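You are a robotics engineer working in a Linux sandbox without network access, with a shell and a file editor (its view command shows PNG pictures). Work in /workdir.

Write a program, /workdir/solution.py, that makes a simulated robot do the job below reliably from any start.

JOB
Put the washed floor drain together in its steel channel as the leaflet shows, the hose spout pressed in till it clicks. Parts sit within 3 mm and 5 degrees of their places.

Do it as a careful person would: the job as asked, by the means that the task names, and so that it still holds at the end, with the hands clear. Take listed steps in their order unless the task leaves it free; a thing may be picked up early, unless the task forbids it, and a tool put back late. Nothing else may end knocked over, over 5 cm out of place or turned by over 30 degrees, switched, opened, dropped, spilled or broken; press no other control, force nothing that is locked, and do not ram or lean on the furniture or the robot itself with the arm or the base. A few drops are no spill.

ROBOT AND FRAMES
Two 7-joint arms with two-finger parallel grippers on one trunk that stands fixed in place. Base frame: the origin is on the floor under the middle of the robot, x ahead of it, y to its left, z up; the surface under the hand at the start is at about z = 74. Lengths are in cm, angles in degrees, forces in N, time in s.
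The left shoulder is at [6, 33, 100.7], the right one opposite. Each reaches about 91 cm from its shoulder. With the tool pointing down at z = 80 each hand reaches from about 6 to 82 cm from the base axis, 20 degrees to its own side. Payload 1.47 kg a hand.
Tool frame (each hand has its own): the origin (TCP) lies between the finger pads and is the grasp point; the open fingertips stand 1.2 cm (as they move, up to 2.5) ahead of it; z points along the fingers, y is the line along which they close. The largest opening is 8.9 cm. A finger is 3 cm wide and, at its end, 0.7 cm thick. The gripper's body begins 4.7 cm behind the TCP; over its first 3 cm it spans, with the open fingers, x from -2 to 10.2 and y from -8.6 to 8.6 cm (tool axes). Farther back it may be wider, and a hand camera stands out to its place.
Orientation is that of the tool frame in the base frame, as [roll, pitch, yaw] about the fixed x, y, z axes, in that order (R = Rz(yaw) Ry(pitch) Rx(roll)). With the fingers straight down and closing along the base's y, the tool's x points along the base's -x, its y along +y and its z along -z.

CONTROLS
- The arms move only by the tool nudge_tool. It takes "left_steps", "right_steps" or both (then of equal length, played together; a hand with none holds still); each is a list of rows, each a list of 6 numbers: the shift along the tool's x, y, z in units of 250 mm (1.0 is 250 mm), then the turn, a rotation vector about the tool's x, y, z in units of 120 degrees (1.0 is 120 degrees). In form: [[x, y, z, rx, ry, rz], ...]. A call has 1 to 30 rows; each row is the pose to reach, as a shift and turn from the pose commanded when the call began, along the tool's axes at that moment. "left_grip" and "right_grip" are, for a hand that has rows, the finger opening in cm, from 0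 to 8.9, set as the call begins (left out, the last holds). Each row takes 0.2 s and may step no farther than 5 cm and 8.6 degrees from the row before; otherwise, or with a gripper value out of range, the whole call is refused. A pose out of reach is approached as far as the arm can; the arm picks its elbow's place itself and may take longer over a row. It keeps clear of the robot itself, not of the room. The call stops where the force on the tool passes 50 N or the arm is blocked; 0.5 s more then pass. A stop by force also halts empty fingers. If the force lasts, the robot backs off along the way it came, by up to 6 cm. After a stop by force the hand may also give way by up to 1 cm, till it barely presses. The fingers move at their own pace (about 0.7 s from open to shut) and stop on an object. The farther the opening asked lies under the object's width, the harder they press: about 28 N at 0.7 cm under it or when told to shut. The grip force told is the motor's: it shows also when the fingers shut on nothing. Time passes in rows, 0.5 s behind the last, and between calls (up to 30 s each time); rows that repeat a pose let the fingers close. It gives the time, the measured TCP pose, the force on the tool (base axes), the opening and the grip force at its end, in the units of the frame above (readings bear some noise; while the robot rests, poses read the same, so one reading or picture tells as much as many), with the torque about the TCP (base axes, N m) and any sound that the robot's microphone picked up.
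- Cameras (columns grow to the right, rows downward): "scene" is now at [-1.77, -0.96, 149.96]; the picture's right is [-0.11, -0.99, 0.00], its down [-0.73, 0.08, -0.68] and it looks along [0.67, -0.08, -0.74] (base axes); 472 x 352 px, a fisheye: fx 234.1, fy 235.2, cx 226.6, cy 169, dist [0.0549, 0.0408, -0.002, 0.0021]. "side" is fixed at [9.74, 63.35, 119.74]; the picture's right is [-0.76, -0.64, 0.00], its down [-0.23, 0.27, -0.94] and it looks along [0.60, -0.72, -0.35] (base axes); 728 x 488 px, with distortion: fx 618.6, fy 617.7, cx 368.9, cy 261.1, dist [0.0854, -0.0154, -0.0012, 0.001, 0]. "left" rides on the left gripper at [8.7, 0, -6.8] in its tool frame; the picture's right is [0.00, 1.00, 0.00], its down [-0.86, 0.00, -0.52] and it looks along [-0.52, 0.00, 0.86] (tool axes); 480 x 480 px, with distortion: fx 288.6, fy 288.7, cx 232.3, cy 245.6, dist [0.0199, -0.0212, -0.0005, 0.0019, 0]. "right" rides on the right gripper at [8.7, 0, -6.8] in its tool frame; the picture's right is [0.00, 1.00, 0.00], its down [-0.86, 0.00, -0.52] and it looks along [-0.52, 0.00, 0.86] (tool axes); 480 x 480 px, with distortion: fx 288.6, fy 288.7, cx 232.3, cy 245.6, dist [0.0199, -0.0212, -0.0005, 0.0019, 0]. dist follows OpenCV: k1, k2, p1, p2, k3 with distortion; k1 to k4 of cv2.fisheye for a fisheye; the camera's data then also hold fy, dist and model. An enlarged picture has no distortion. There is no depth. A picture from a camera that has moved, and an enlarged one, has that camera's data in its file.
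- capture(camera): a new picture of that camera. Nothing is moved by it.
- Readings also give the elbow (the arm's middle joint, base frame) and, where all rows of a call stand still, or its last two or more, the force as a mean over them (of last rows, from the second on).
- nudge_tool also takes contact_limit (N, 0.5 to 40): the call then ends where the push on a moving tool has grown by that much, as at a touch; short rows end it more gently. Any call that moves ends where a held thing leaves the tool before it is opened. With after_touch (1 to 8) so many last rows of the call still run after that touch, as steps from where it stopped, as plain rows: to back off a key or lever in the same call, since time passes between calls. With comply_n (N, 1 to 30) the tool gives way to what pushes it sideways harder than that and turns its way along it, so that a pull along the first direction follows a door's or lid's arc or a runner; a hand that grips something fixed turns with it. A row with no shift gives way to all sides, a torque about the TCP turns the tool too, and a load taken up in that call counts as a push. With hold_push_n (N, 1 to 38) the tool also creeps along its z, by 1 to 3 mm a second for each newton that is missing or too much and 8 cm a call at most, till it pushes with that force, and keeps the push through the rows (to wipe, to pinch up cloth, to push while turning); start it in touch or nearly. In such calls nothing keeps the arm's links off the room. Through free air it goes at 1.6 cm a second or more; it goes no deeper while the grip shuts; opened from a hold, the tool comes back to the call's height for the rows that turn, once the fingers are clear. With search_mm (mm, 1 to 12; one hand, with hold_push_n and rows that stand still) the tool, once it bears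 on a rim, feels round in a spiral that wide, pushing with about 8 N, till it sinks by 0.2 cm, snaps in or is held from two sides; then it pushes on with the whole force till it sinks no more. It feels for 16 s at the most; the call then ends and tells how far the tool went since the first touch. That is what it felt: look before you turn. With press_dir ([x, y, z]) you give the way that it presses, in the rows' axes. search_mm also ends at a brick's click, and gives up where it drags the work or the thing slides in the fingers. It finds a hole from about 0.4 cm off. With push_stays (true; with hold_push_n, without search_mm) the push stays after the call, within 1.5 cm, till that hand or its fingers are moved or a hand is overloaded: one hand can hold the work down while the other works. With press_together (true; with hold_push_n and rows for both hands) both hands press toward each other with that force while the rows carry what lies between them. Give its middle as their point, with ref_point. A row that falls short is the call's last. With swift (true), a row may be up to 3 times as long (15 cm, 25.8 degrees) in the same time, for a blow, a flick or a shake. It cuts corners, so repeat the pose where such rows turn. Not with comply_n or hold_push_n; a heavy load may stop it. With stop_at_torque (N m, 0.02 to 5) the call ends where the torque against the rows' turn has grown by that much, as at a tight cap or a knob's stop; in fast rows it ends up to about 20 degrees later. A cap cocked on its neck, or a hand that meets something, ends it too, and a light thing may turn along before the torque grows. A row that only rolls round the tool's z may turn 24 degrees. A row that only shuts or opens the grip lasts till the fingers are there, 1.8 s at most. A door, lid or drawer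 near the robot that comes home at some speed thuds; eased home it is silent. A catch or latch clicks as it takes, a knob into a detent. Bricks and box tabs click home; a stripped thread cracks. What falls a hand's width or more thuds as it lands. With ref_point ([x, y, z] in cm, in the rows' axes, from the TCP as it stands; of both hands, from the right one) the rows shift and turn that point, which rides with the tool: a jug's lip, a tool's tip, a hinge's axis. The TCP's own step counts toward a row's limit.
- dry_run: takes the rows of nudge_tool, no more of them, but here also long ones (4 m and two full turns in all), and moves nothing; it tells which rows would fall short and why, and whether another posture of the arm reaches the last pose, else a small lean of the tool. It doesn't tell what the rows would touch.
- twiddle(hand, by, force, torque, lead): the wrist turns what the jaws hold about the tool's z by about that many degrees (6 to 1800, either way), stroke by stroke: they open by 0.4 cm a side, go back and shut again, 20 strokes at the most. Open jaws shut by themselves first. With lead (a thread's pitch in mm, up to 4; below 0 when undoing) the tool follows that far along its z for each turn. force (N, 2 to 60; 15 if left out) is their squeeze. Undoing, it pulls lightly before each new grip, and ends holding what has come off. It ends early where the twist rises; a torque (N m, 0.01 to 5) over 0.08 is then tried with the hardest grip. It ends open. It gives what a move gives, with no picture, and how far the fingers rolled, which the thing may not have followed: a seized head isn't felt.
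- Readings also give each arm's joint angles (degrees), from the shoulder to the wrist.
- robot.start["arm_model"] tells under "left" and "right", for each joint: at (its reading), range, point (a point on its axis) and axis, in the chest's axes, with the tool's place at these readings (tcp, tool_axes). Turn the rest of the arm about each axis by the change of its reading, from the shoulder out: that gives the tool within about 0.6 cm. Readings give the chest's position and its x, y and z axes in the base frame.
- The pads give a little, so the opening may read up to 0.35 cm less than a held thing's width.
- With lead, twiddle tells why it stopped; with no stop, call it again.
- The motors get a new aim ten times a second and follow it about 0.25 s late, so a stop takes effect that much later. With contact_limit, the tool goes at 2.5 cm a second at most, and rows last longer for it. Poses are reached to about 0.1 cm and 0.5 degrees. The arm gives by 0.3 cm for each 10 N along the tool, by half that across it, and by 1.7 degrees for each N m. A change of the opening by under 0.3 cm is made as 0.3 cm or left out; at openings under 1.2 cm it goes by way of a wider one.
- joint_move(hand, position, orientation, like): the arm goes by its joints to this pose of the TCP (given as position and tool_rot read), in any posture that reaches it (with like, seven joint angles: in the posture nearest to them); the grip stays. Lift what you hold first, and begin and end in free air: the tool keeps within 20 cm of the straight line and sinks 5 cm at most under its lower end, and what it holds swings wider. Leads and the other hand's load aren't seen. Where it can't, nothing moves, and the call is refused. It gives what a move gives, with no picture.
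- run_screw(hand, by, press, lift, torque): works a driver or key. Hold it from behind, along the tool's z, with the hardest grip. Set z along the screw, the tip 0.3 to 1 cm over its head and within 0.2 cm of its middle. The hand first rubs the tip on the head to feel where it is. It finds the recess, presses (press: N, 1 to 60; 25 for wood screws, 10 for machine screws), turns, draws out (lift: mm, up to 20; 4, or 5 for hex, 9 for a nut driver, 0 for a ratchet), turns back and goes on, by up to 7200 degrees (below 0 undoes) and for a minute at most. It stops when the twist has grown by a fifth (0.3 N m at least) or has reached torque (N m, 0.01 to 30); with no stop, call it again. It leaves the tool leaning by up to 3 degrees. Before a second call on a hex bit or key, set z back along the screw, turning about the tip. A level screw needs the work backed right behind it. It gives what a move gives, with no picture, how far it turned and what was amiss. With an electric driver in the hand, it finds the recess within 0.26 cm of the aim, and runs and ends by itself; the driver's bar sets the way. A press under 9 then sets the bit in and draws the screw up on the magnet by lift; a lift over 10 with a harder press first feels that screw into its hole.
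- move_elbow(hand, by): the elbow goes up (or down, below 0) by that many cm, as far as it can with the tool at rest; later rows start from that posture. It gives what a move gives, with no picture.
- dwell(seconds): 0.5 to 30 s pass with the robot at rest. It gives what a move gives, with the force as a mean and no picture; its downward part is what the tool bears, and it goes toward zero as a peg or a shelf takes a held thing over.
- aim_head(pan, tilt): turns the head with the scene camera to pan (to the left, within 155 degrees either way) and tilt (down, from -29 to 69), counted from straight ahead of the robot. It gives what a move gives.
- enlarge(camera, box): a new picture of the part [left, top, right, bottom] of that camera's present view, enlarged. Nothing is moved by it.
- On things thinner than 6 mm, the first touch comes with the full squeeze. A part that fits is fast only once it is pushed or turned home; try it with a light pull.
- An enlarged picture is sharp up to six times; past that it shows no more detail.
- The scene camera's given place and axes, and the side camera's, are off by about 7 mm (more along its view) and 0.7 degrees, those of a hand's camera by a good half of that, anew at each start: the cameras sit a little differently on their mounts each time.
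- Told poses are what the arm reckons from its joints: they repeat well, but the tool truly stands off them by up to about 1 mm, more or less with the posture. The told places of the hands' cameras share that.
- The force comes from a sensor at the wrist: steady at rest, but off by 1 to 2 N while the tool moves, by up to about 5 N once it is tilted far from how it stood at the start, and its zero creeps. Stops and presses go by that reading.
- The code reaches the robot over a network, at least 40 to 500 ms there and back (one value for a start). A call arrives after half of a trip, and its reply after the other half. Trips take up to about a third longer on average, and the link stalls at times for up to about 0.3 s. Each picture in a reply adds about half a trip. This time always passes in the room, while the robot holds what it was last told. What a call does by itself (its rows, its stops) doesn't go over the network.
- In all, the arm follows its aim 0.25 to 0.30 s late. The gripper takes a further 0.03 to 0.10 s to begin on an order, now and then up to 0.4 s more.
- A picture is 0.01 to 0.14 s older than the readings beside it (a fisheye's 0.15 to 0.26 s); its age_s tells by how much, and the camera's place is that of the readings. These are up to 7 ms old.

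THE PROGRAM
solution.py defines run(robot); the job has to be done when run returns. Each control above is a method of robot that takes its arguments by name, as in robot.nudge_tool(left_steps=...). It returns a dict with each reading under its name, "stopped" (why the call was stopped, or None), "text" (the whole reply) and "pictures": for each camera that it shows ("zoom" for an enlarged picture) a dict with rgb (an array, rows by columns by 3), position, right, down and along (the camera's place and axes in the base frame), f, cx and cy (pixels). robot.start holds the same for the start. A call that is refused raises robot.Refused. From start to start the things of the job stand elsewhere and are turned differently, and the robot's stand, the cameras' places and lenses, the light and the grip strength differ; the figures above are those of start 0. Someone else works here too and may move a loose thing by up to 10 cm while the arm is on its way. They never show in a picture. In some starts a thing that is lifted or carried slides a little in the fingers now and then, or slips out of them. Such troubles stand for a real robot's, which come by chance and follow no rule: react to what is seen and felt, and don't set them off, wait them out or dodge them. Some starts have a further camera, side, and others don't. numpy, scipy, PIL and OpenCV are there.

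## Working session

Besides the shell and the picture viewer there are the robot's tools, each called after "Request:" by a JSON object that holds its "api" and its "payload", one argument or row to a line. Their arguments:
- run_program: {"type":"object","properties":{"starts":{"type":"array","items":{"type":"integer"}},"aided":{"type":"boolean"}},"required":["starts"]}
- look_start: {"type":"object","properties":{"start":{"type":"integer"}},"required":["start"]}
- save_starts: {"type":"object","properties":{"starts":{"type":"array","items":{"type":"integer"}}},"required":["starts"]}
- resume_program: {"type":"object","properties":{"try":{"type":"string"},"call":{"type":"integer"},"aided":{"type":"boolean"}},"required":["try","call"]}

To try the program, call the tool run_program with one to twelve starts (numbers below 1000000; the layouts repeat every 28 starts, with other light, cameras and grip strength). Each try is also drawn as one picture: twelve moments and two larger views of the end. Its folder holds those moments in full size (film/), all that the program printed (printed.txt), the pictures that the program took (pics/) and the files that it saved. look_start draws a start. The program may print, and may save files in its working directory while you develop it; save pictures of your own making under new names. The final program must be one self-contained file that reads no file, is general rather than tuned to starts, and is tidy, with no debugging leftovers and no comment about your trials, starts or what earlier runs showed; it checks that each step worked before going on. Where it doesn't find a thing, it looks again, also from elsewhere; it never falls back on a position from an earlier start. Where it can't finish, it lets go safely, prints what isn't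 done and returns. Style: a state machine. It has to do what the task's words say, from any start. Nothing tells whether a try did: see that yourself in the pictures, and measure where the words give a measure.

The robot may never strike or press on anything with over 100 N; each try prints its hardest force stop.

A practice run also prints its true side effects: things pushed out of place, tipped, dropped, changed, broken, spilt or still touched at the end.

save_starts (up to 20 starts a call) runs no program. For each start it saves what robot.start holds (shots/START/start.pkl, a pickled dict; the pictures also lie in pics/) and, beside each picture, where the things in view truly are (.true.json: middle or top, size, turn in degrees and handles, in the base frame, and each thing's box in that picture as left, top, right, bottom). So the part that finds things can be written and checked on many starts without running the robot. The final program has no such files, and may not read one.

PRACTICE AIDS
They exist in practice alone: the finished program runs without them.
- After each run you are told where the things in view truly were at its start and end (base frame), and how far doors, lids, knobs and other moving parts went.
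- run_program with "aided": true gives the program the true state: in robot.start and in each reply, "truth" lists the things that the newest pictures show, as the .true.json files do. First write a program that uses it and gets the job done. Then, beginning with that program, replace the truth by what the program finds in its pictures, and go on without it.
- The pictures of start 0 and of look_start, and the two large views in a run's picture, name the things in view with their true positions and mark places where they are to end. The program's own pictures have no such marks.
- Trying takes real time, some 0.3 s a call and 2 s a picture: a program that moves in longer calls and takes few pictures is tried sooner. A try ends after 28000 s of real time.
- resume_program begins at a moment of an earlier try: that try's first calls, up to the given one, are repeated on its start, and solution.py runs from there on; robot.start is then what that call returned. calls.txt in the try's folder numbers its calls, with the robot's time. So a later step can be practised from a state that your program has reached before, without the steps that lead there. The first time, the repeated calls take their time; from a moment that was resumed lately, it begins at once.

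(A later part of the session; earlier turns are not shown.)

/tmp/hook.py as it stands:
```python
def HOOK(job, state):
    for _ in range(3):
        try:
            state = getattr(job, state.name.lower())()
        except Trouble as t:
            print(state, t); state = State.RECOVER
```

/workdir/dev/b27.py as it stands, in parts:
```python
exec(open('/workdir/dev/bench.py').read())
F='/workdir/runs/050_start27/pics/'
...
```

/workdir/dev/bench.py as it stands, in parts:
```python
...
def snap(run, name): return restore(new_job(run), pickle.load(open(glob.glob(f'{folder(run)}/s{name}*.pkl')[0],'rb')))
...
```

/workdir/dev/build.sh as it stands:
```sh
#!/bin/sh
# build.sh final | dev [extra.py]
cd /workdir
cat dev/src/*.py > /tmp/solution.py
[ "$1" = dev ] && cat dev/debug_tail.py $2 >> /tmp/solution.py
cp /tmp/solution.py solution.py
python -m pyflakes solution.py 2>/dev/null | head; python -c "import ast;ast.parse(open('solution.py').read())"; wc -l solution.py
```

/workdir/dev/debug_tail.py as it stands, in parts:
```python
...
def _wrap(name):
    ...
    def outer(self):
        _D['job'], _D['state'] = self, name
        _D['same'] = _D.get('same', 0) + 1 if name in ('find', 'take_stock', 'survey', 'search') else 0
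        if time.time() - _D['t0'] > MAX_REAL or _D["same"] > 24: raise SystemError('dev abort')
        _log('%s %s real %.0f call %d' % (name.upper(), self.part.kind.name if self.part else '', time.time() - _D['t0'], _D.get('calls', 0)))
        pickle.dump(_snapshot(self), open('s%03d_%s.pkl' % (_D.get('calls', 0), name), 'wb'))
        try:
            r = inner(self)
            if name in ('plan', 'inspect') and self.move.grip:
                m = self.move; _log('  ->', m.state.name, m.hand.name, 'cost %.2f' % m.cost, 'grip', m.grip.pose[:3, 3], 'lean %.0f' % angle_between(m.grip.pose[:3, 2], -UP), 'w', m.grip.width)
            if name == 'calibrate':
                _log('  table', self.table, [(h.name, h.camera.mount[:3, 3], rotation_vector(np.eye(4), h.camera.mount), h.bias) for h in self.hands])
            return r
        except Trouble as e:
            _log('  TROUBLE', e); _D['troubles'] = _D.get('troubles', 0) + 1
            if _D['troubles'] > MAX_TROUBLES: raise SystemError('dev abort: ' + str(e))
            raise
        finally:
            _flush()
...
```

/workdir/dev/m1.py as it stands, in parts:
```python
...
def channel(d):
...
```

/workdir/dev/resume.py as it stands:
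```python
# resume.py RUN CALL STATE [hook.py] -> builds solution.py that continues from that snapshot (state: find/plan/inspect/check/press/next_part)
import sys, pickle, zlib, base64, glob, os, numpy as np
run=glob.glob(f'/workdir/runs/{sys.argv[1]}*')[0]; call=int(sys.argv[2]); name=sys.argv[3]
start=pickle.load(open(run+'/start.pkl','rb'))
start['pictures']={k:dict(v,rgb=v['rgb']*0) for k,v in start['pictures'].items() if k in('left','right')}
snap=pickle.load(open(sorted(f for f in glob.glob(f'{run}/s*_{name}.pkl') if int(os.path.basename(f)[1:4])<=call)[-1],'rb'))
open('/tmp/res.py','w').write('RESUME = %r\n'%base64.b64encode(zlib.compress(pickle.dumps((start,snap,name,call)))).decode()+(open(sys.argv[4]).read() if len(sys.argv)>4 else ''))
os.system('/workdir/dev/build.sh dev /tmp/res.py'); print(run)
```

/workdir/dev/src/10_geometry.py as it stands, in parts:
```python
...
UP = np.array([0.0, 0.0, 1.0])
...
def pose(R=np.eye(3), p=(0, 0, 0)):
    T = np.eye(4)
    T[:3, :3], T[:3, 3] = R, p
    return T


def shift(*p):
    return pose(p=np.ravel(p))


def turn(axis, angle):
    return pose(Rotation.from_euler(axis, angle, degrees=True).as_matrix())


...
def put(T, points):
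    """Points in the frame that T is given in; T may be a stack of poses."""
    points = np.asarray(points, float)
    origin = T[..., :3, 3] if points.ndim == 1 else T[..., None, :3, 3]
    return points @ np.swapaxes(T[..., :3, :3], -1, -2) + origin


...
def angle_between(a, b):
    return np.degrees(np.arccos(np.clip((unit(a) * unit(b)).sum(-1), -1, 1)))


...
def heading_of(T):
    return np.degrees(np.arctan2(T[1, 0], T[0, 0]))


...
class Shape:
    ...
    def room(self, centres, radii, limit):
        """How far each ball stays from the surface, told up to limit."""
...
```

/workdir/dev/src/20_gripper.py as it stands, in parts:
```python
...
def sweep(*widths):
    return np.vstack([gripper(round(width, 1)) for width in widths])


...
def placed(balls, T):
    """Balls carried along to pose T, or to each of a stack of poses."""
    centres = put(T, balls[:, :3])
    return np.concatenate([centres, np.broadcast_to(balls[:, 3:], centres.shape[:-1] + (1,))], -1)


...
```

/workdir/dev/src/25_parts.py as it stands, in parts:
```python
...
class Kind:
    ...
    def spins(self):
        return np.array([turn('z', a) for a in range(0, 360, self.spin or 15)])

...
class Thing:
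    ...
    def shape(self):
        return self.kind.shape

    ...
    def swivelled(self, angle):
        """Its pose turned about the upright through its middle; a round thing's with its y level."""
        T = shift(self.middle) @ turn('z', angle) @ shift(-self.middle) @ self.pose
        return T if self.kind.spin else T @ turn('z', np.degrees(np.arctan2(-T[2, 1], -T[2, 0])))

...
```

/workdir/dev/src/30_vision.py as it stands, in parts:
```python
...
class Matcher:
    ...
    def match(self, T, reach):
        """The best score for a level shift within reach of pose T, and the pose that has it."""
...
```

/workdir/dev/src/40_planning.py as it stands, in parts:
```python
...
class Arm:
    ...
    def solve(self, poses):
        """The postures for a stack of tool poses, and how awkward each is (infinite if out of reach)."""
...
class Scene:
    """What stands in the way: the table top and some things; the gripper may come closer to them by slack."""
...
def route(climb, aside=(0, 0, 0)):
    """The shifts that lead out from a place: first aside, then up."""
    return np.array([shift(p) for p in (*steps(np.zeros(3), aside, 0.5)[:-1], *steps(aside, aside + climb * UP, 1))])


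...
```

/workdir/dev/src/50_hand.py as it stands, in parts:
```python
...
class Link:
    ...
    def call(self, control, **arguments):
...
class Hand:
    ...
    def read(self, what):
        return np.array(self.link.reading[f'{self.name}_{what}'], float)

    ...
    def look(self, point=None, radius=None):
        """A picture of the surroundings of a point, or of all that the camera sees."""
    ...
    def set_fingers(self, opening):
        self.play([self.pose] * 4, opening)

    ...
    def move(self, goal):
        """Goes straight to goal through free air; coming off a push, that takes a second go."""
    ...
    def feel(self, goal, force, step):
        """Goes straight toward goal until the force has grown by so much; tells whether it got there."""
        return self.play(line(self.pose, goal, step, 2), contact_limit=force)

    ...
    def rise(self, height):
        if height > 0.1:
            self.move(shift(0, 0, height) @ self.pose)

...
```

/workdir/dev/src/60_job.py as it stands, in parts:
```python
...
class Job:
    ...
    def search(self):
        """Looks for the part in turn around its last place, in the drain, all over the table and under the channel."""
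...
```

View /tmp/s.png

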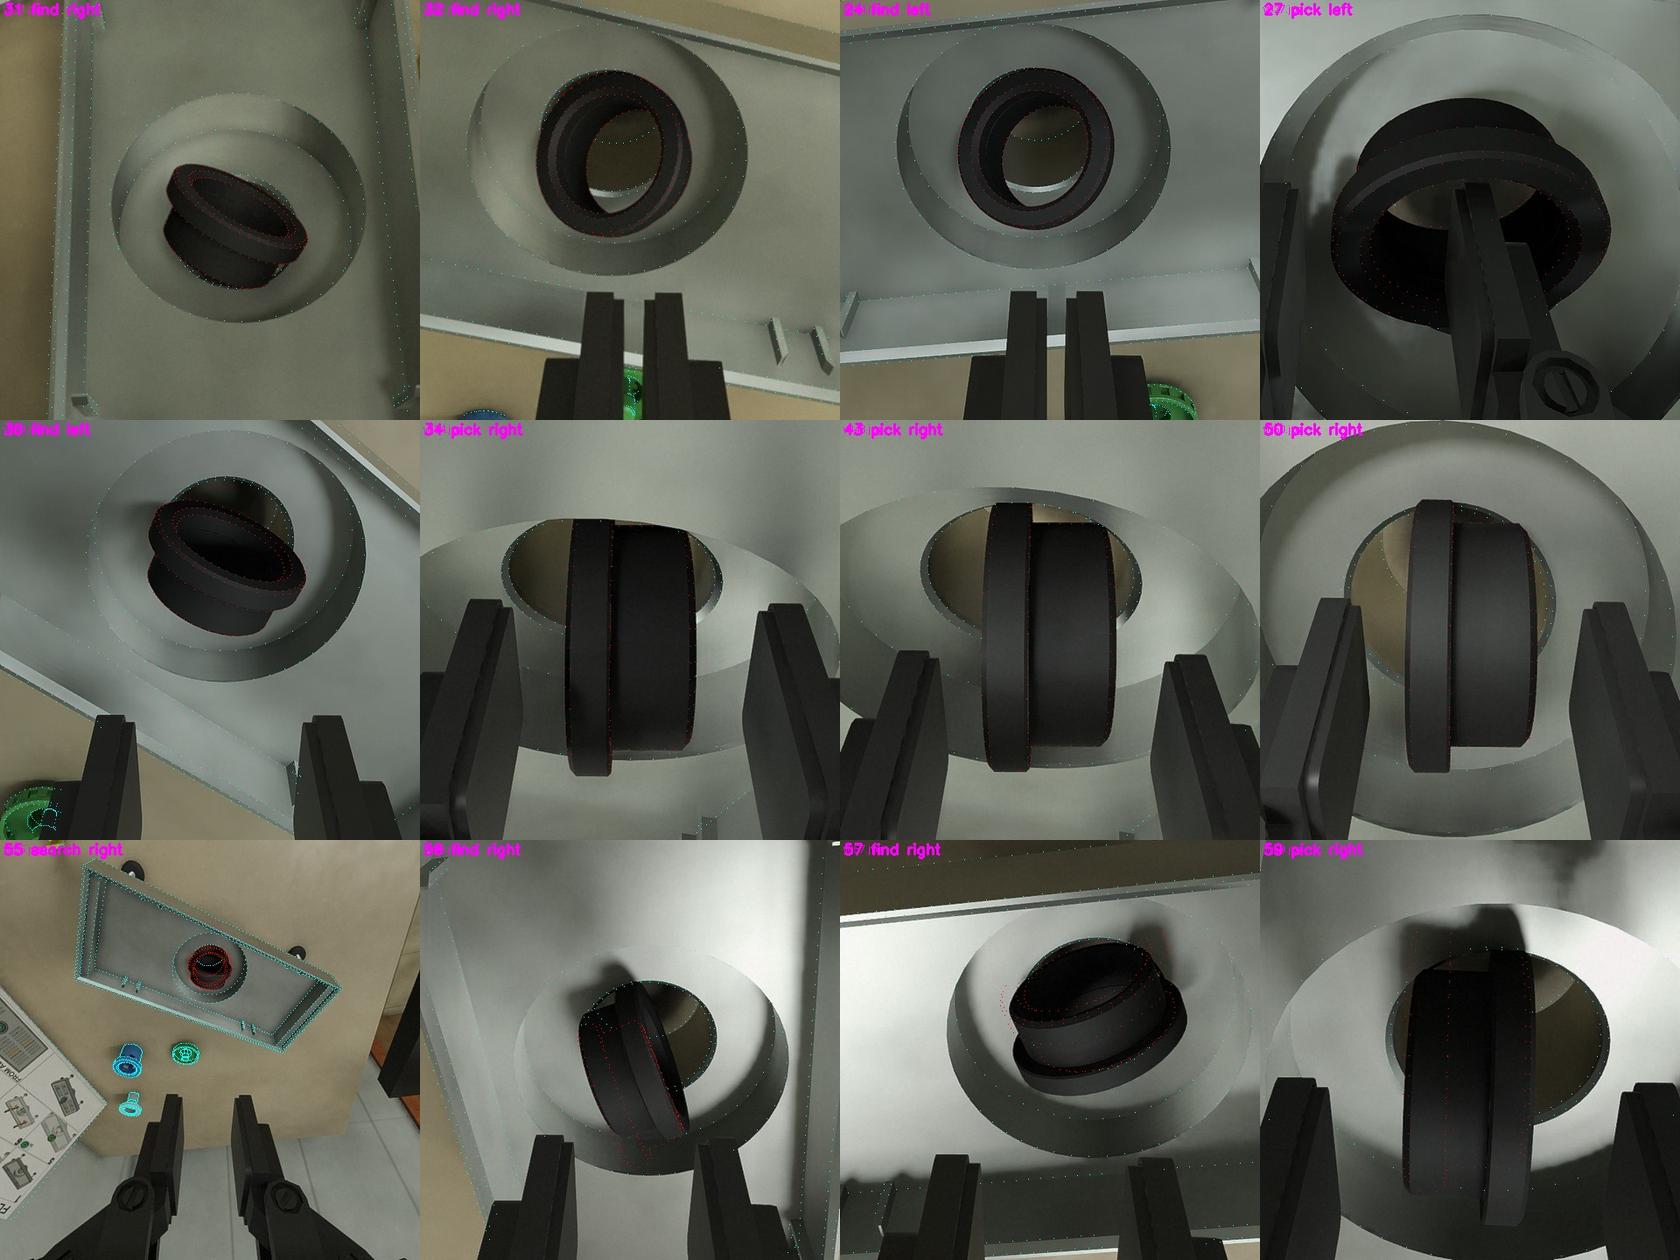

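```bash
cd /workdir && cat dev/src/20_gripper.py; grep -h -A22 "PICK seal" runs/0*/log.txt > /dev/null; python - <<'EOF'
import glob,re
for f in sorted(glob.glob('/workdir/runs/0*/log.txt')):
    L=open(f).read().split('\n')
    for i,l in enumerate(L):
        if l.startswith('PICK seal') and ('w 2.4' in L[i-1] or 'w 0.9' in L[i-1]):
            seg=[]
            for m in L[i+1:i+30]:
                if re.match('[A-Z]',m): break
                seg.append(m)
            ws=[re.search(r' w ([\d.]+ [\d.]+)',m).group(1) for m in seg if ' w ' in m][-4:]
            t=[re.search(r'seal e.*tilt (\S+)',m).group(1) for m in seg if 'seal e' in m][-1:]
            print(f.split('/')[-2],L[i-1].strip()[3:70],t,ws,[m.strip()[8:50] for m in seg if 'TROUBLE' in m])
EOF
```

```text
# ---------------------------------------------------------------- the gripper

WIDEST = 8.9


def fingertip(width):
    """How far the fingertips stand ahead of the tool's origin at this opening."""
    return np.sqrt(30.25 - (width / 2 - 0.9) ** 2) - 3


@lru_cache(None)
def gripper(width):
    """The gripper, its camera and the wrist as balls (x, y, z, radius) in the tool's frame."""
    tip, half = fingertip(width), width / 2
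    elbow = np.interp(width, (0, 5.8, 8.9), (4.2, 6.7, 7.7)), np.interp(width, (0, 5.8, 8.9), (-4, -5.4, -6.8))
    rods = [((0.5, 0, -9), (0, 0, -14), 3.4), ((0, 0, -15), (0, 0, -26), 4.1), ((3.5, 0, -13), (8, 0, -9), 1),
            ((-4.3, -1, -9.5), (-4.3, 1, -9.5), 1.7), ((-4.3, -1, -11), (-4.3, 1, -11), 1.7),
            ((8.7, 0, -7.7), (8.7, 0, -9), 2.1), ((0.5, -3.3, -8.5), (0.5, 3.3, -8.5), 2.9)]
    rods += [((x, -4.4, -5.5), (x, 4.4, -5.5), 1) for x in (-1.3, 0.5, 2.3)]
    for s in SIDES:
        pad, backing = s * (half + 0.33), s * (half + 0.87)
        rods += [((x, pad, tip - 0.34), (x, pad, tip - 3.8), 0.33) for x in (-1.2, -0.6, 0, 0.6, 1.2)]
        rods += [((-1.25, s * (half + y), tip - 0.12), (1.25, s * (half + y), tip - 0.12), 0.12) for y in (0.12, 0.54)]
        rods += [((x, backing, tip - 1), (x, backing, tip - 3.8), 0.43) for x in (-0.4, 0.4)]
        rods += [((x, s * (half + 0.8), tip - 4.5), (x, s * elbow[0], elbow[1]), 0.85) for x in (-0.6, 0.6)]
    return np.array([(*p, r) for a, b, r in rods for p in steps(a, b, max(r, 0.5))])


def fingertips(heading, lean, width):
    """The tool's pose in which the fingertips bear on a level surface at the origin."""
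    return aim(heading, lean) @ shift(1.15 * bool(lean), 0, -fingertip(width))


def pad_margin(points, width):
    """How far the pads, closed to this width, could be off before their edges met one of these points."""
    x, y, z = np.abs(points[:, 0]), np.abs(points[:, 1]) - width / 2, points[:, 2] - fingertip(width)
    margin = np.hypot(np.maximum(x - 1.15, 0), np.maximum(z + 0.4, 0)) - 0.4
    return margin[(y > 0.12) & (y < 0.8)].min(initial=np.inf)


def sweep(*widths):
    return np.vstack([gripper(round(width, 1)) for width in widths])


def dots(points, radius=0):
    return np.c_[points, np.full(len(points), radius)]


def placed(balls, T):
    """Balls carried along to pose T, or to each of a stack of poses."""
    centres = put(T, balls[:, :3])
    return np.concatenate([centres, np.broadcast_to(balls[:, 3:], centres.shape[:-1] + (1,))], -1)


def gap(a, b):
    return (cdist(a[:, :3], b[:, :3]) - a[:, 3:] - b[:, 3]).min()
021_start6 PICK left cost 6.53 grip [-1.02  1.93 -1.36] lean 150 w 0.9 ['180/180'] ['2.67 0.0', '1.06 28.2', '1.06 27.9', '1.06 28.3'] []
024_start37 PICK right cost 6.54 grip [ 0.67 -1.93 -1.25] lean 158 w 0.9 ['180/180'] ['2.68 0.0', '0.99 27.9', '0.99 28.2', '0.99 27.7'] []
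031_start61 PICK right cost 5.50 grip [ 4.49 -0.51  1.2 ] lean 90 w 2.4 ['80/80'] ['4.19 0.1', '4.19 0.1', '4.19 0.0', '1.58 5.8'] ['the fingers closed to 1.6 cm on the seal']
031_start64 PICK right cost 6.89 grip [4.37 0.58 1.2 ] lean 90 w 2.4 ['72/72'] ['4.25 0.1', '4.25 0.0', '4.25 0.0', '1.25 21.9'] ['the fingers closed to 1.2 cm on the seal']
031_start64 PICK right cost 5.74 grip [4.49 0.51 1.2 ] lean 90 w 2.4 ['72/72'] ['4.2 0.1', '4.2 0.0', '4.2 0.0', '1.56 4.3'] ['the fingers closed to 1.6 cm on the seal']
033_start67 PICK right cost 6.70 grip [ 0.67 -1.93 -1.25] lean 158 w 0.9 [] ['2.69 0.1', '1.05 27.7', '1.05 28.3', '1.01 27.8'] []
039_start19 PICK left cost 6.92 grip [-0.38 -1.93 -1.03] lean 165 w 0.9 [] ['2.69 0.1', '1.03 27.6', '1.03 27.6', '1.03 27.9'] []
039_start19 PICK left cost 6.40 grip [-0.67 -1.93 -1.25] lean 158 w 0.9 [] ['2.69 0.0', '1.01 28.1', '1.01 28.2', '1.01 28.2'] []
048_start37 PICK right cost 5.41 grip [4.49 0.51 1.2 ] lean 90 w 2.4 [] ['4.21 0.2', '4.21 0.0', '4.21 0.0', '1.61 4.1'] ['the fingers closed to 1.6 cm on the seal']
048_start37 PICK right cost 5.52 grip [ 4.49 -0.51  1.2 ] lean 90 w 2.4 [] ['4.24 0.1', '4.24 0.0', '4.24 0.1', '1.48 6.1'] ['the fingers closed to 1.5 cm on the seal']
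048_start37 PICK right cost 6.51 grip [-0.67 -1.93 -1.25] lean 158 w 0.9 [] ['2.68 0.1', '1.04 27.6', '1.04 27.7', '0.99 27.9'] []
053_start13 PICK right cost 5.69 grip [4.55 0.1  1.2 ] lean 90 w 2.4 ['88/88'] ['4.24 0.1', '4.24 0.0', '4.24 0.1', '1.81 7.6'] ['the fingers closed to 1.8 cm on the seal']
053_start13 PICK right cost 5.91 grip [3.79 1.73 1.2 ] lean 90 w 2.4 ['86/86'] ['4.21 0.0', '4.21 0.1', '4.21 0.0', '1.65 5.1'] ['the fingers closed to 1.6 cm on the seal']
053_start13 PICK right cost 7.23 grip [ 3.64 -0.39  1.2 ] lean 90 w 2.4 ['87/87'] ['4.16 0.0', '4.16 0.0', '1.92 10.1', '1.57 5.2'] ['the seal has slipped out of the fingers']
053_start13 PICK right cost 5.47 grip [ 4.49 -0.51  1.2 ] lean 90 w 2.4 ['88/91'] ['4.24 0.1', '4.24 0.0'] ['the seal is not where it was']
053_start13 PICK right cost 6.01 grip [ 4.55 -0.1   1.2 ] lean 90 w 2.4 ['91/91'] ['4.21 0.1', '4.21 0.0', '4.21 0.1', '1.59 4.2'] ['the fingers closed to 1.6 cm on the seal']
053_start13 PICK left cost 5.49 grip [ 4.24 -0.    1.2 ] lean 90 w 2.4 ['72/72'] ['4.21 0.1', '4.21 0.1', '4.21 0.0', '1.57 4.8'] ['the fingers closed to 1.6 cm on the seal']
053_start37 PICK right cost 6.54 grip [ 0.67 -1.93 -1.25] lean 158 w 0.9 ['180/180'] ['2.68 0.0', '0.99 27.6', '0.99 27.9', '0.99 27.5'] []
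053_start38 PICK left cost 6.94 grip [-0.38 -1.93 -1.03] lean 165 w 0.9 [] ['2.72 0.1', '0.99 27.7', '0.97 27.5', '0.97 27.9'] []
```

```bash
cd /workdir && cat > /tmp/t37.py <<'EOF'
exec(open('/workdir/dev/bench.py').read())
job=snap('053_start12','126_plan'); p=job.part; ch=job.channel.pose
L=inv(ch)@p.pose; print('middle',put(L,p.shape.middle),'axis',L[:3,2],'heading',heading_of(ch))
scene=job.scene(p)
print('grips',len(p.kind.grips))
for g in p.kind.grips:
    poses=p.swivelled(0)@p.kind.spins@g.pose
    poses=poses[(poses[:,2,2]<-0.45)&(np.abs(poses[:,2,1])<0.35)]
    best=None
    for T in poses:
        b=placed(sweep(g.opening,g.width),T[None]); r=scene.room(b); f=b[...,3]<0.5
        b2=placed(sweep(g.opening),T[None]); r2=Scene(-np.inf,[p]).room(b2)
        b3=placed(sweep(g.opening),route(6)@T); r3=Scene(-np.inf,[p]).room(b3)
        row=(min(r[f].min()-0.08,r[~f].min()-0.4,r3[b3[...,3]<0.5].min()-0.08),r[f].min(),r[~f].min(),r2.min(),r3.min(),angle_between(T[:3,2],-UP),min(h.arm.solve(T[None])[1][0] for h in job.hands))
        if best is None or row[0]>best[0]: best=row
    if best and best[0]>-0.25: print(g.width,'lean %.0f'%angle_between(g.pose[:3,2],-UP),g.pose[:3,3],'cost %.1f'%g.cost,np.array(best))
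EOF
python /tmp/t37.py
```

```text
middle [ 0.51 -0.29  6.3 ] axis [-0.55  0.44  0.71] heading 152.0816133174026
grips 263
1.4 lean 15 [-0.46 -2.18  3.64] cost 0.7 [-0.19 -0.09  0.21  0.42 -0.04 30.69  0.11]
1.4 lean 15 [0.46 2.18 3.64] cost 0.7 [-0.19 -0.09  0.21  0.42 -0.04 30.69  0.18]
1.4 lean 15 [ 0.53 -2.18  3.88] cost 0.8 [-0.17  0.18  0.26  0.41 -0.09 30.69  0.43]
1.4 lean 15 [-0.53 -2.18  3.88] cost 0.8 [-0.18  0.1   0.35  0.41 -0.1  30.69  0.11]
1.4 lean 15 [0.53 2.18 3.88] cost 0.8 [-0.18  0.1   0.35  0.41 -0.1  30.69  0.18]
1.4 lean 15 [ 0.58 -2.18  4.07] cost 0.9 [-0.12  0.28  0.44  0.43 -0.04 30.69  0.43]
1.4 lean 15 [-0.58 -2.18  4.07] cost 0.9 [-0.12  0.1   0.44  0.43 -0.04 30.69  0.11]
1.4 lean 15 [0.58 2.18 4.07] cost 0.9 [-0.12  0.1   0.44  0.43 -0.04 30.69  0.18]
1.4 lean 22 [ 0.67 -2.18  3.57] cost 1.0 [-0.19  0.05  0.54  0.3  -0.11 24.27  0.36]
1.4 lean 22 [-0.67 -2.18  3.57] cost 1.0 [-0.19 -0.03  0.7   0.3  -0.11 24.27  0.1 ]
1.4 lean 22 [0.67 2.18 3.57] cost 1.0 [-0.19 -0.03  0.7   0.3  -0.11 24.27  0.13]
1.4 lean 22 [-0.67  2.18  3.57] cost 1.0 [-0.19  0.05  0.35  0.3  -0.11 24.27  0.06]
1.4 lean 22 [ 0.77 -2.18  3.8 ] cost 1.1 [-0.1   0.25  0.73  0.3  -0.02 24.27  0.36]
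1.4 lean 22 [-0.77 -2.18  3.8 ] cost 1.1 [-0.11  0.11  0.83  0.3  -0.03 24.27  0.1 ]
1.4 lean 22 [0.77 2.18 3.8 ] cost 1.1 [-0.11  0.11  0.83  0.3  -0.03 24.27  0.13]
1.4 lean 22 [-0.77  2.18  3.8 ] cost 1.1 [-0.1   0.25  0.5   0.3  -0.02 24.27  0.06]
1.4 lean 22 [ 0.84 -2.18  3.98] cost 1.2 [-0.18  0.29  0.89  0.29 -0.1  24.27  0.36]
1.4 lean 22 [-0.84 -2.18  3.98] cost 1.2 [-0.19  0.12  0.9   0.3  -0.11 24.27  0.1 ]
1.4 lean 22 [0.84 2.18 3.98] cost 1.2 [-0.19  0.12  0.9   0.3  -0.11 24.27  0.13]
1.4 lean 22 [-0.84  2.18  3.98] cost 1.2 [-0.18  0.29  0.62  0.29 -0.1  24.27  0.06]
1.4 lean 30 [ 1.02 -2.18  3.67] cost 1.5 [-0.19  0.28  1.19  0.15 -0.11 17.45  0.27]
1.4 lean 30 [-1.02 -2.18  3.67] cost 1.5 [-0.2   0.11  1.32  0.15 -0.12 17.45  0.11]
1.4 lean 30 [1.02 2.18 3.67] cost 1.5 [-0.2   0.11  1.32  0.15 -0.12 17.45  0.09]
1.4 lean 30 [-1.02  2.18  3.67] cost 1.5 [-0.19  0.28  1.19  0.15 -0.11 17.45  0.04]
```

```bash
cd /workdir; cat > /tmp/h1.py <<'EOF'
def HOOK(job, state):
    hand = job.hands[1]; part = job.part
    def shot(label):
        v = hand.look(hand.pose[:3, 3] + hand.pose[:3, 2] * 3, 5)
        t = [x for x in hand.link.reading.get('truth') or [] if 'seal' in x['name']]
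        print(label, 'w', hand.width, 'F', hand.read('grip_force'), 'tcp', hand.pose[:3, 3], [(x['centre'], x['tilt']) for x in t])
    shot('open')
    for w in (2.6, 2.2, 1.8, 1.4):
        hand.set_fingers(w); shot('asked %.1f' % w)
    job.link.call('dwell', seconds=3); shot('waited')
    hand.feel(shift(0, 0, 2) @ hand.pose, 12, 0.4); shot('lifted 2')
    hand.rise(6); shot('lifted 8')
    job.link.call('dwell', seconds=10); shot('waited')
    hand.set_fingers(0.9); shot('asked 0.9')
    hand.move(hand.pose @ turn('y', 30)); shot('turned')
EOF
python dev/resume.py 053_start13 130 pick /tmp/h1.py
```

```text
2317 solution.py
/workdir/runs/053_start13
```

Request:
{"api": "resume_program", "payload": {
  "try": "053_start13",
  "call": 130,
  "aided": true
}}

```text
start 13: the program ran to its end; ended at 327 s after 21 calls; force stops 0; side effects: none; picture: runs/054_start13/film.png
truly, at the start (base frame, cm): drain channel middle [52.7, -2.9, 79.3], turned 142.0 degrees; drain seal middle [79.7, 1.7, 75.2], turned 137.0 degrees; odour trap middle [73.7, 14.3, 76.7], turned -47.0 degrees; dip tube middle [80.8, 29.4, 76.4], turned -48.0 degrees; hair basket middle [62.6, 16.8, 75.4], turned -22.0 degrees; hair comb middle [66.0, -24.0, 75.1], turned 171.0 degrees; hair comb middle [74.8, -39.8, 75.1], turned 176.0 degrees; drain grate middle [88.3, -36.5, 75.0], turned -81.0 degrees; hose spout middle [69.2, -37.1, 75.8], turned -58.0 degrees
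truly, at the end (base frame, cm): drain channel middle [52.7, -3.0, 79.3], turned 142.0 degrees; drain seal middle [53.1, -2.5, 80.4], turned 151.0 degrees; odour trap middle [73.7, 14.3, 76.7], turned -47.0 degrees; dip tube middle [80.8, 29.4, 76.4], turned -48.0 degrees; hair basket middle [62.6, 16.8, 75.4], turned -22.0 degrees; hair comb middle [66.0, -24.0, 75.1], turned 171.0 degrees; hair comb middle [74.8, -39.8, 75.1], turned 176.0 degrees; drain grate middle [88.3, -36.5, 75.0], turned -81.0 degrees; hose spout middle [69.2, -37.1, 75.8], turned -58.0 degrees
open w 4.24 F 0.0 tcp [50.98 -1.42 84.33] [([52.9, -2.4, 80.6], 88)]
asked 2.6 w 2.65 F 0.1 tcp [50.98 -1.41 84.33] [([52.9, -2.4, 80.6], 88)]
asked 2.2 w 2.05 F 1.7 tcp [50.97 -1.41 84.34] [([52.9, -2.4, 80.5], 86)]
asked 1.8 w 1.84 F 2.0 tcp [50.93 -1.53 84.37] [([52.9, -2.5, 80.5], 87)]
asked 1.4 w 1.49 F 5.8 tcp [50.94 -1.46 84.42] [([53.0, -2.5, 80.4], 86)]
waited w 1.35 F 0.0 tcp [50.92 -1.43 84.43] [([53.1, -2.6, 80.2], 68)]
lifted 2 w 1.35 F 0.0 tcp [50.93 -1.44 86.41] [([53.1, -2.5, 80.4], 69)]
lifted 8 w 1.35 F 0.0 tcp [50.9  -1.44 92.41] [([53.1, -2.5, 80.4], 69)]
waited w 1.35 F 0.2 tcp [50.9  -1.43 92.4 ] [([53.1, -2.5, 80.4], 69)]
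asked 0.9 w 0.92 F 0.1 tcp [50.9  -1.43 92.4 ] [([53.1, -2.5, 80.4], 69)]
turned w 0.92 F 0.0 tcp [50.96 -1.42 92.48] [([53.1, -2.5, 80.4], 69)]
real 176 s, calls 151, pictures 11
```

```bash
cd /workdir; ls; ls dev dev/src; wc -l dev/src/*; cat dev/build.sh
```

```text
dev
ls_truth.py
pics
runs
shots
solution.py
start0
dev:
b2.py
b27.py
bench.py
build.sh
cams0.pkl
cr.pkl
debug_tail.py
drops.py
drops2.py
e1.py
e2.py
e3.py
e4.py
e5.py
e6.py
e7.py
e8.py
e9.py
edit.py
final_v1.py
final_v2.py
geo0.py
lib0.py
lib1.py
lib2.py
m1.pkl
m1.py
m1b.pkl
m1b.py
m1c.pkl
m1c.py
m2.py
m3.py
m4.py
m5.py
metro.py
resume.py
s1.py
s2.py
sheet.py
slips.py
src
src_v1
src_v2
src_v3
src_v4
src_v5
t1.py
t10.py
t11.py
t12.py
t2.py
t3.py
t4.py
t5.py
t6.py
t7.py
t8.py
t9.py

dev/src:
10_geometry.py
20_gripper.py
25_parts.py
30_vision.py
40_planning.py
50_hand.py
60_job.py
   247 dev/src/10_geometry.py
    58 dev/src/20_gripper.py
   210 dev/src/25_parts.py
   304 dev/src/30_vision.py
   261 dev/src/40_planning.py
   225 dev/src/50_hand.py
   876 dev/src/60_job.py
  2181 total
#!/bin/sh
# build.sh final | dev [extra.py]
cd /workdir
cat dev/src/*.py > /tmp/solution.py
[ "$1" = dev ] && cat dev/debug_tail.py $2 >> /tmp/solution.py
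cp /tmp/solution.py solution.py
python -m pyflakes solution.py 2>/dev/null | head; python -c "import ast;ast.parse(open('solution.py').read())"; wc -l solution.py
```

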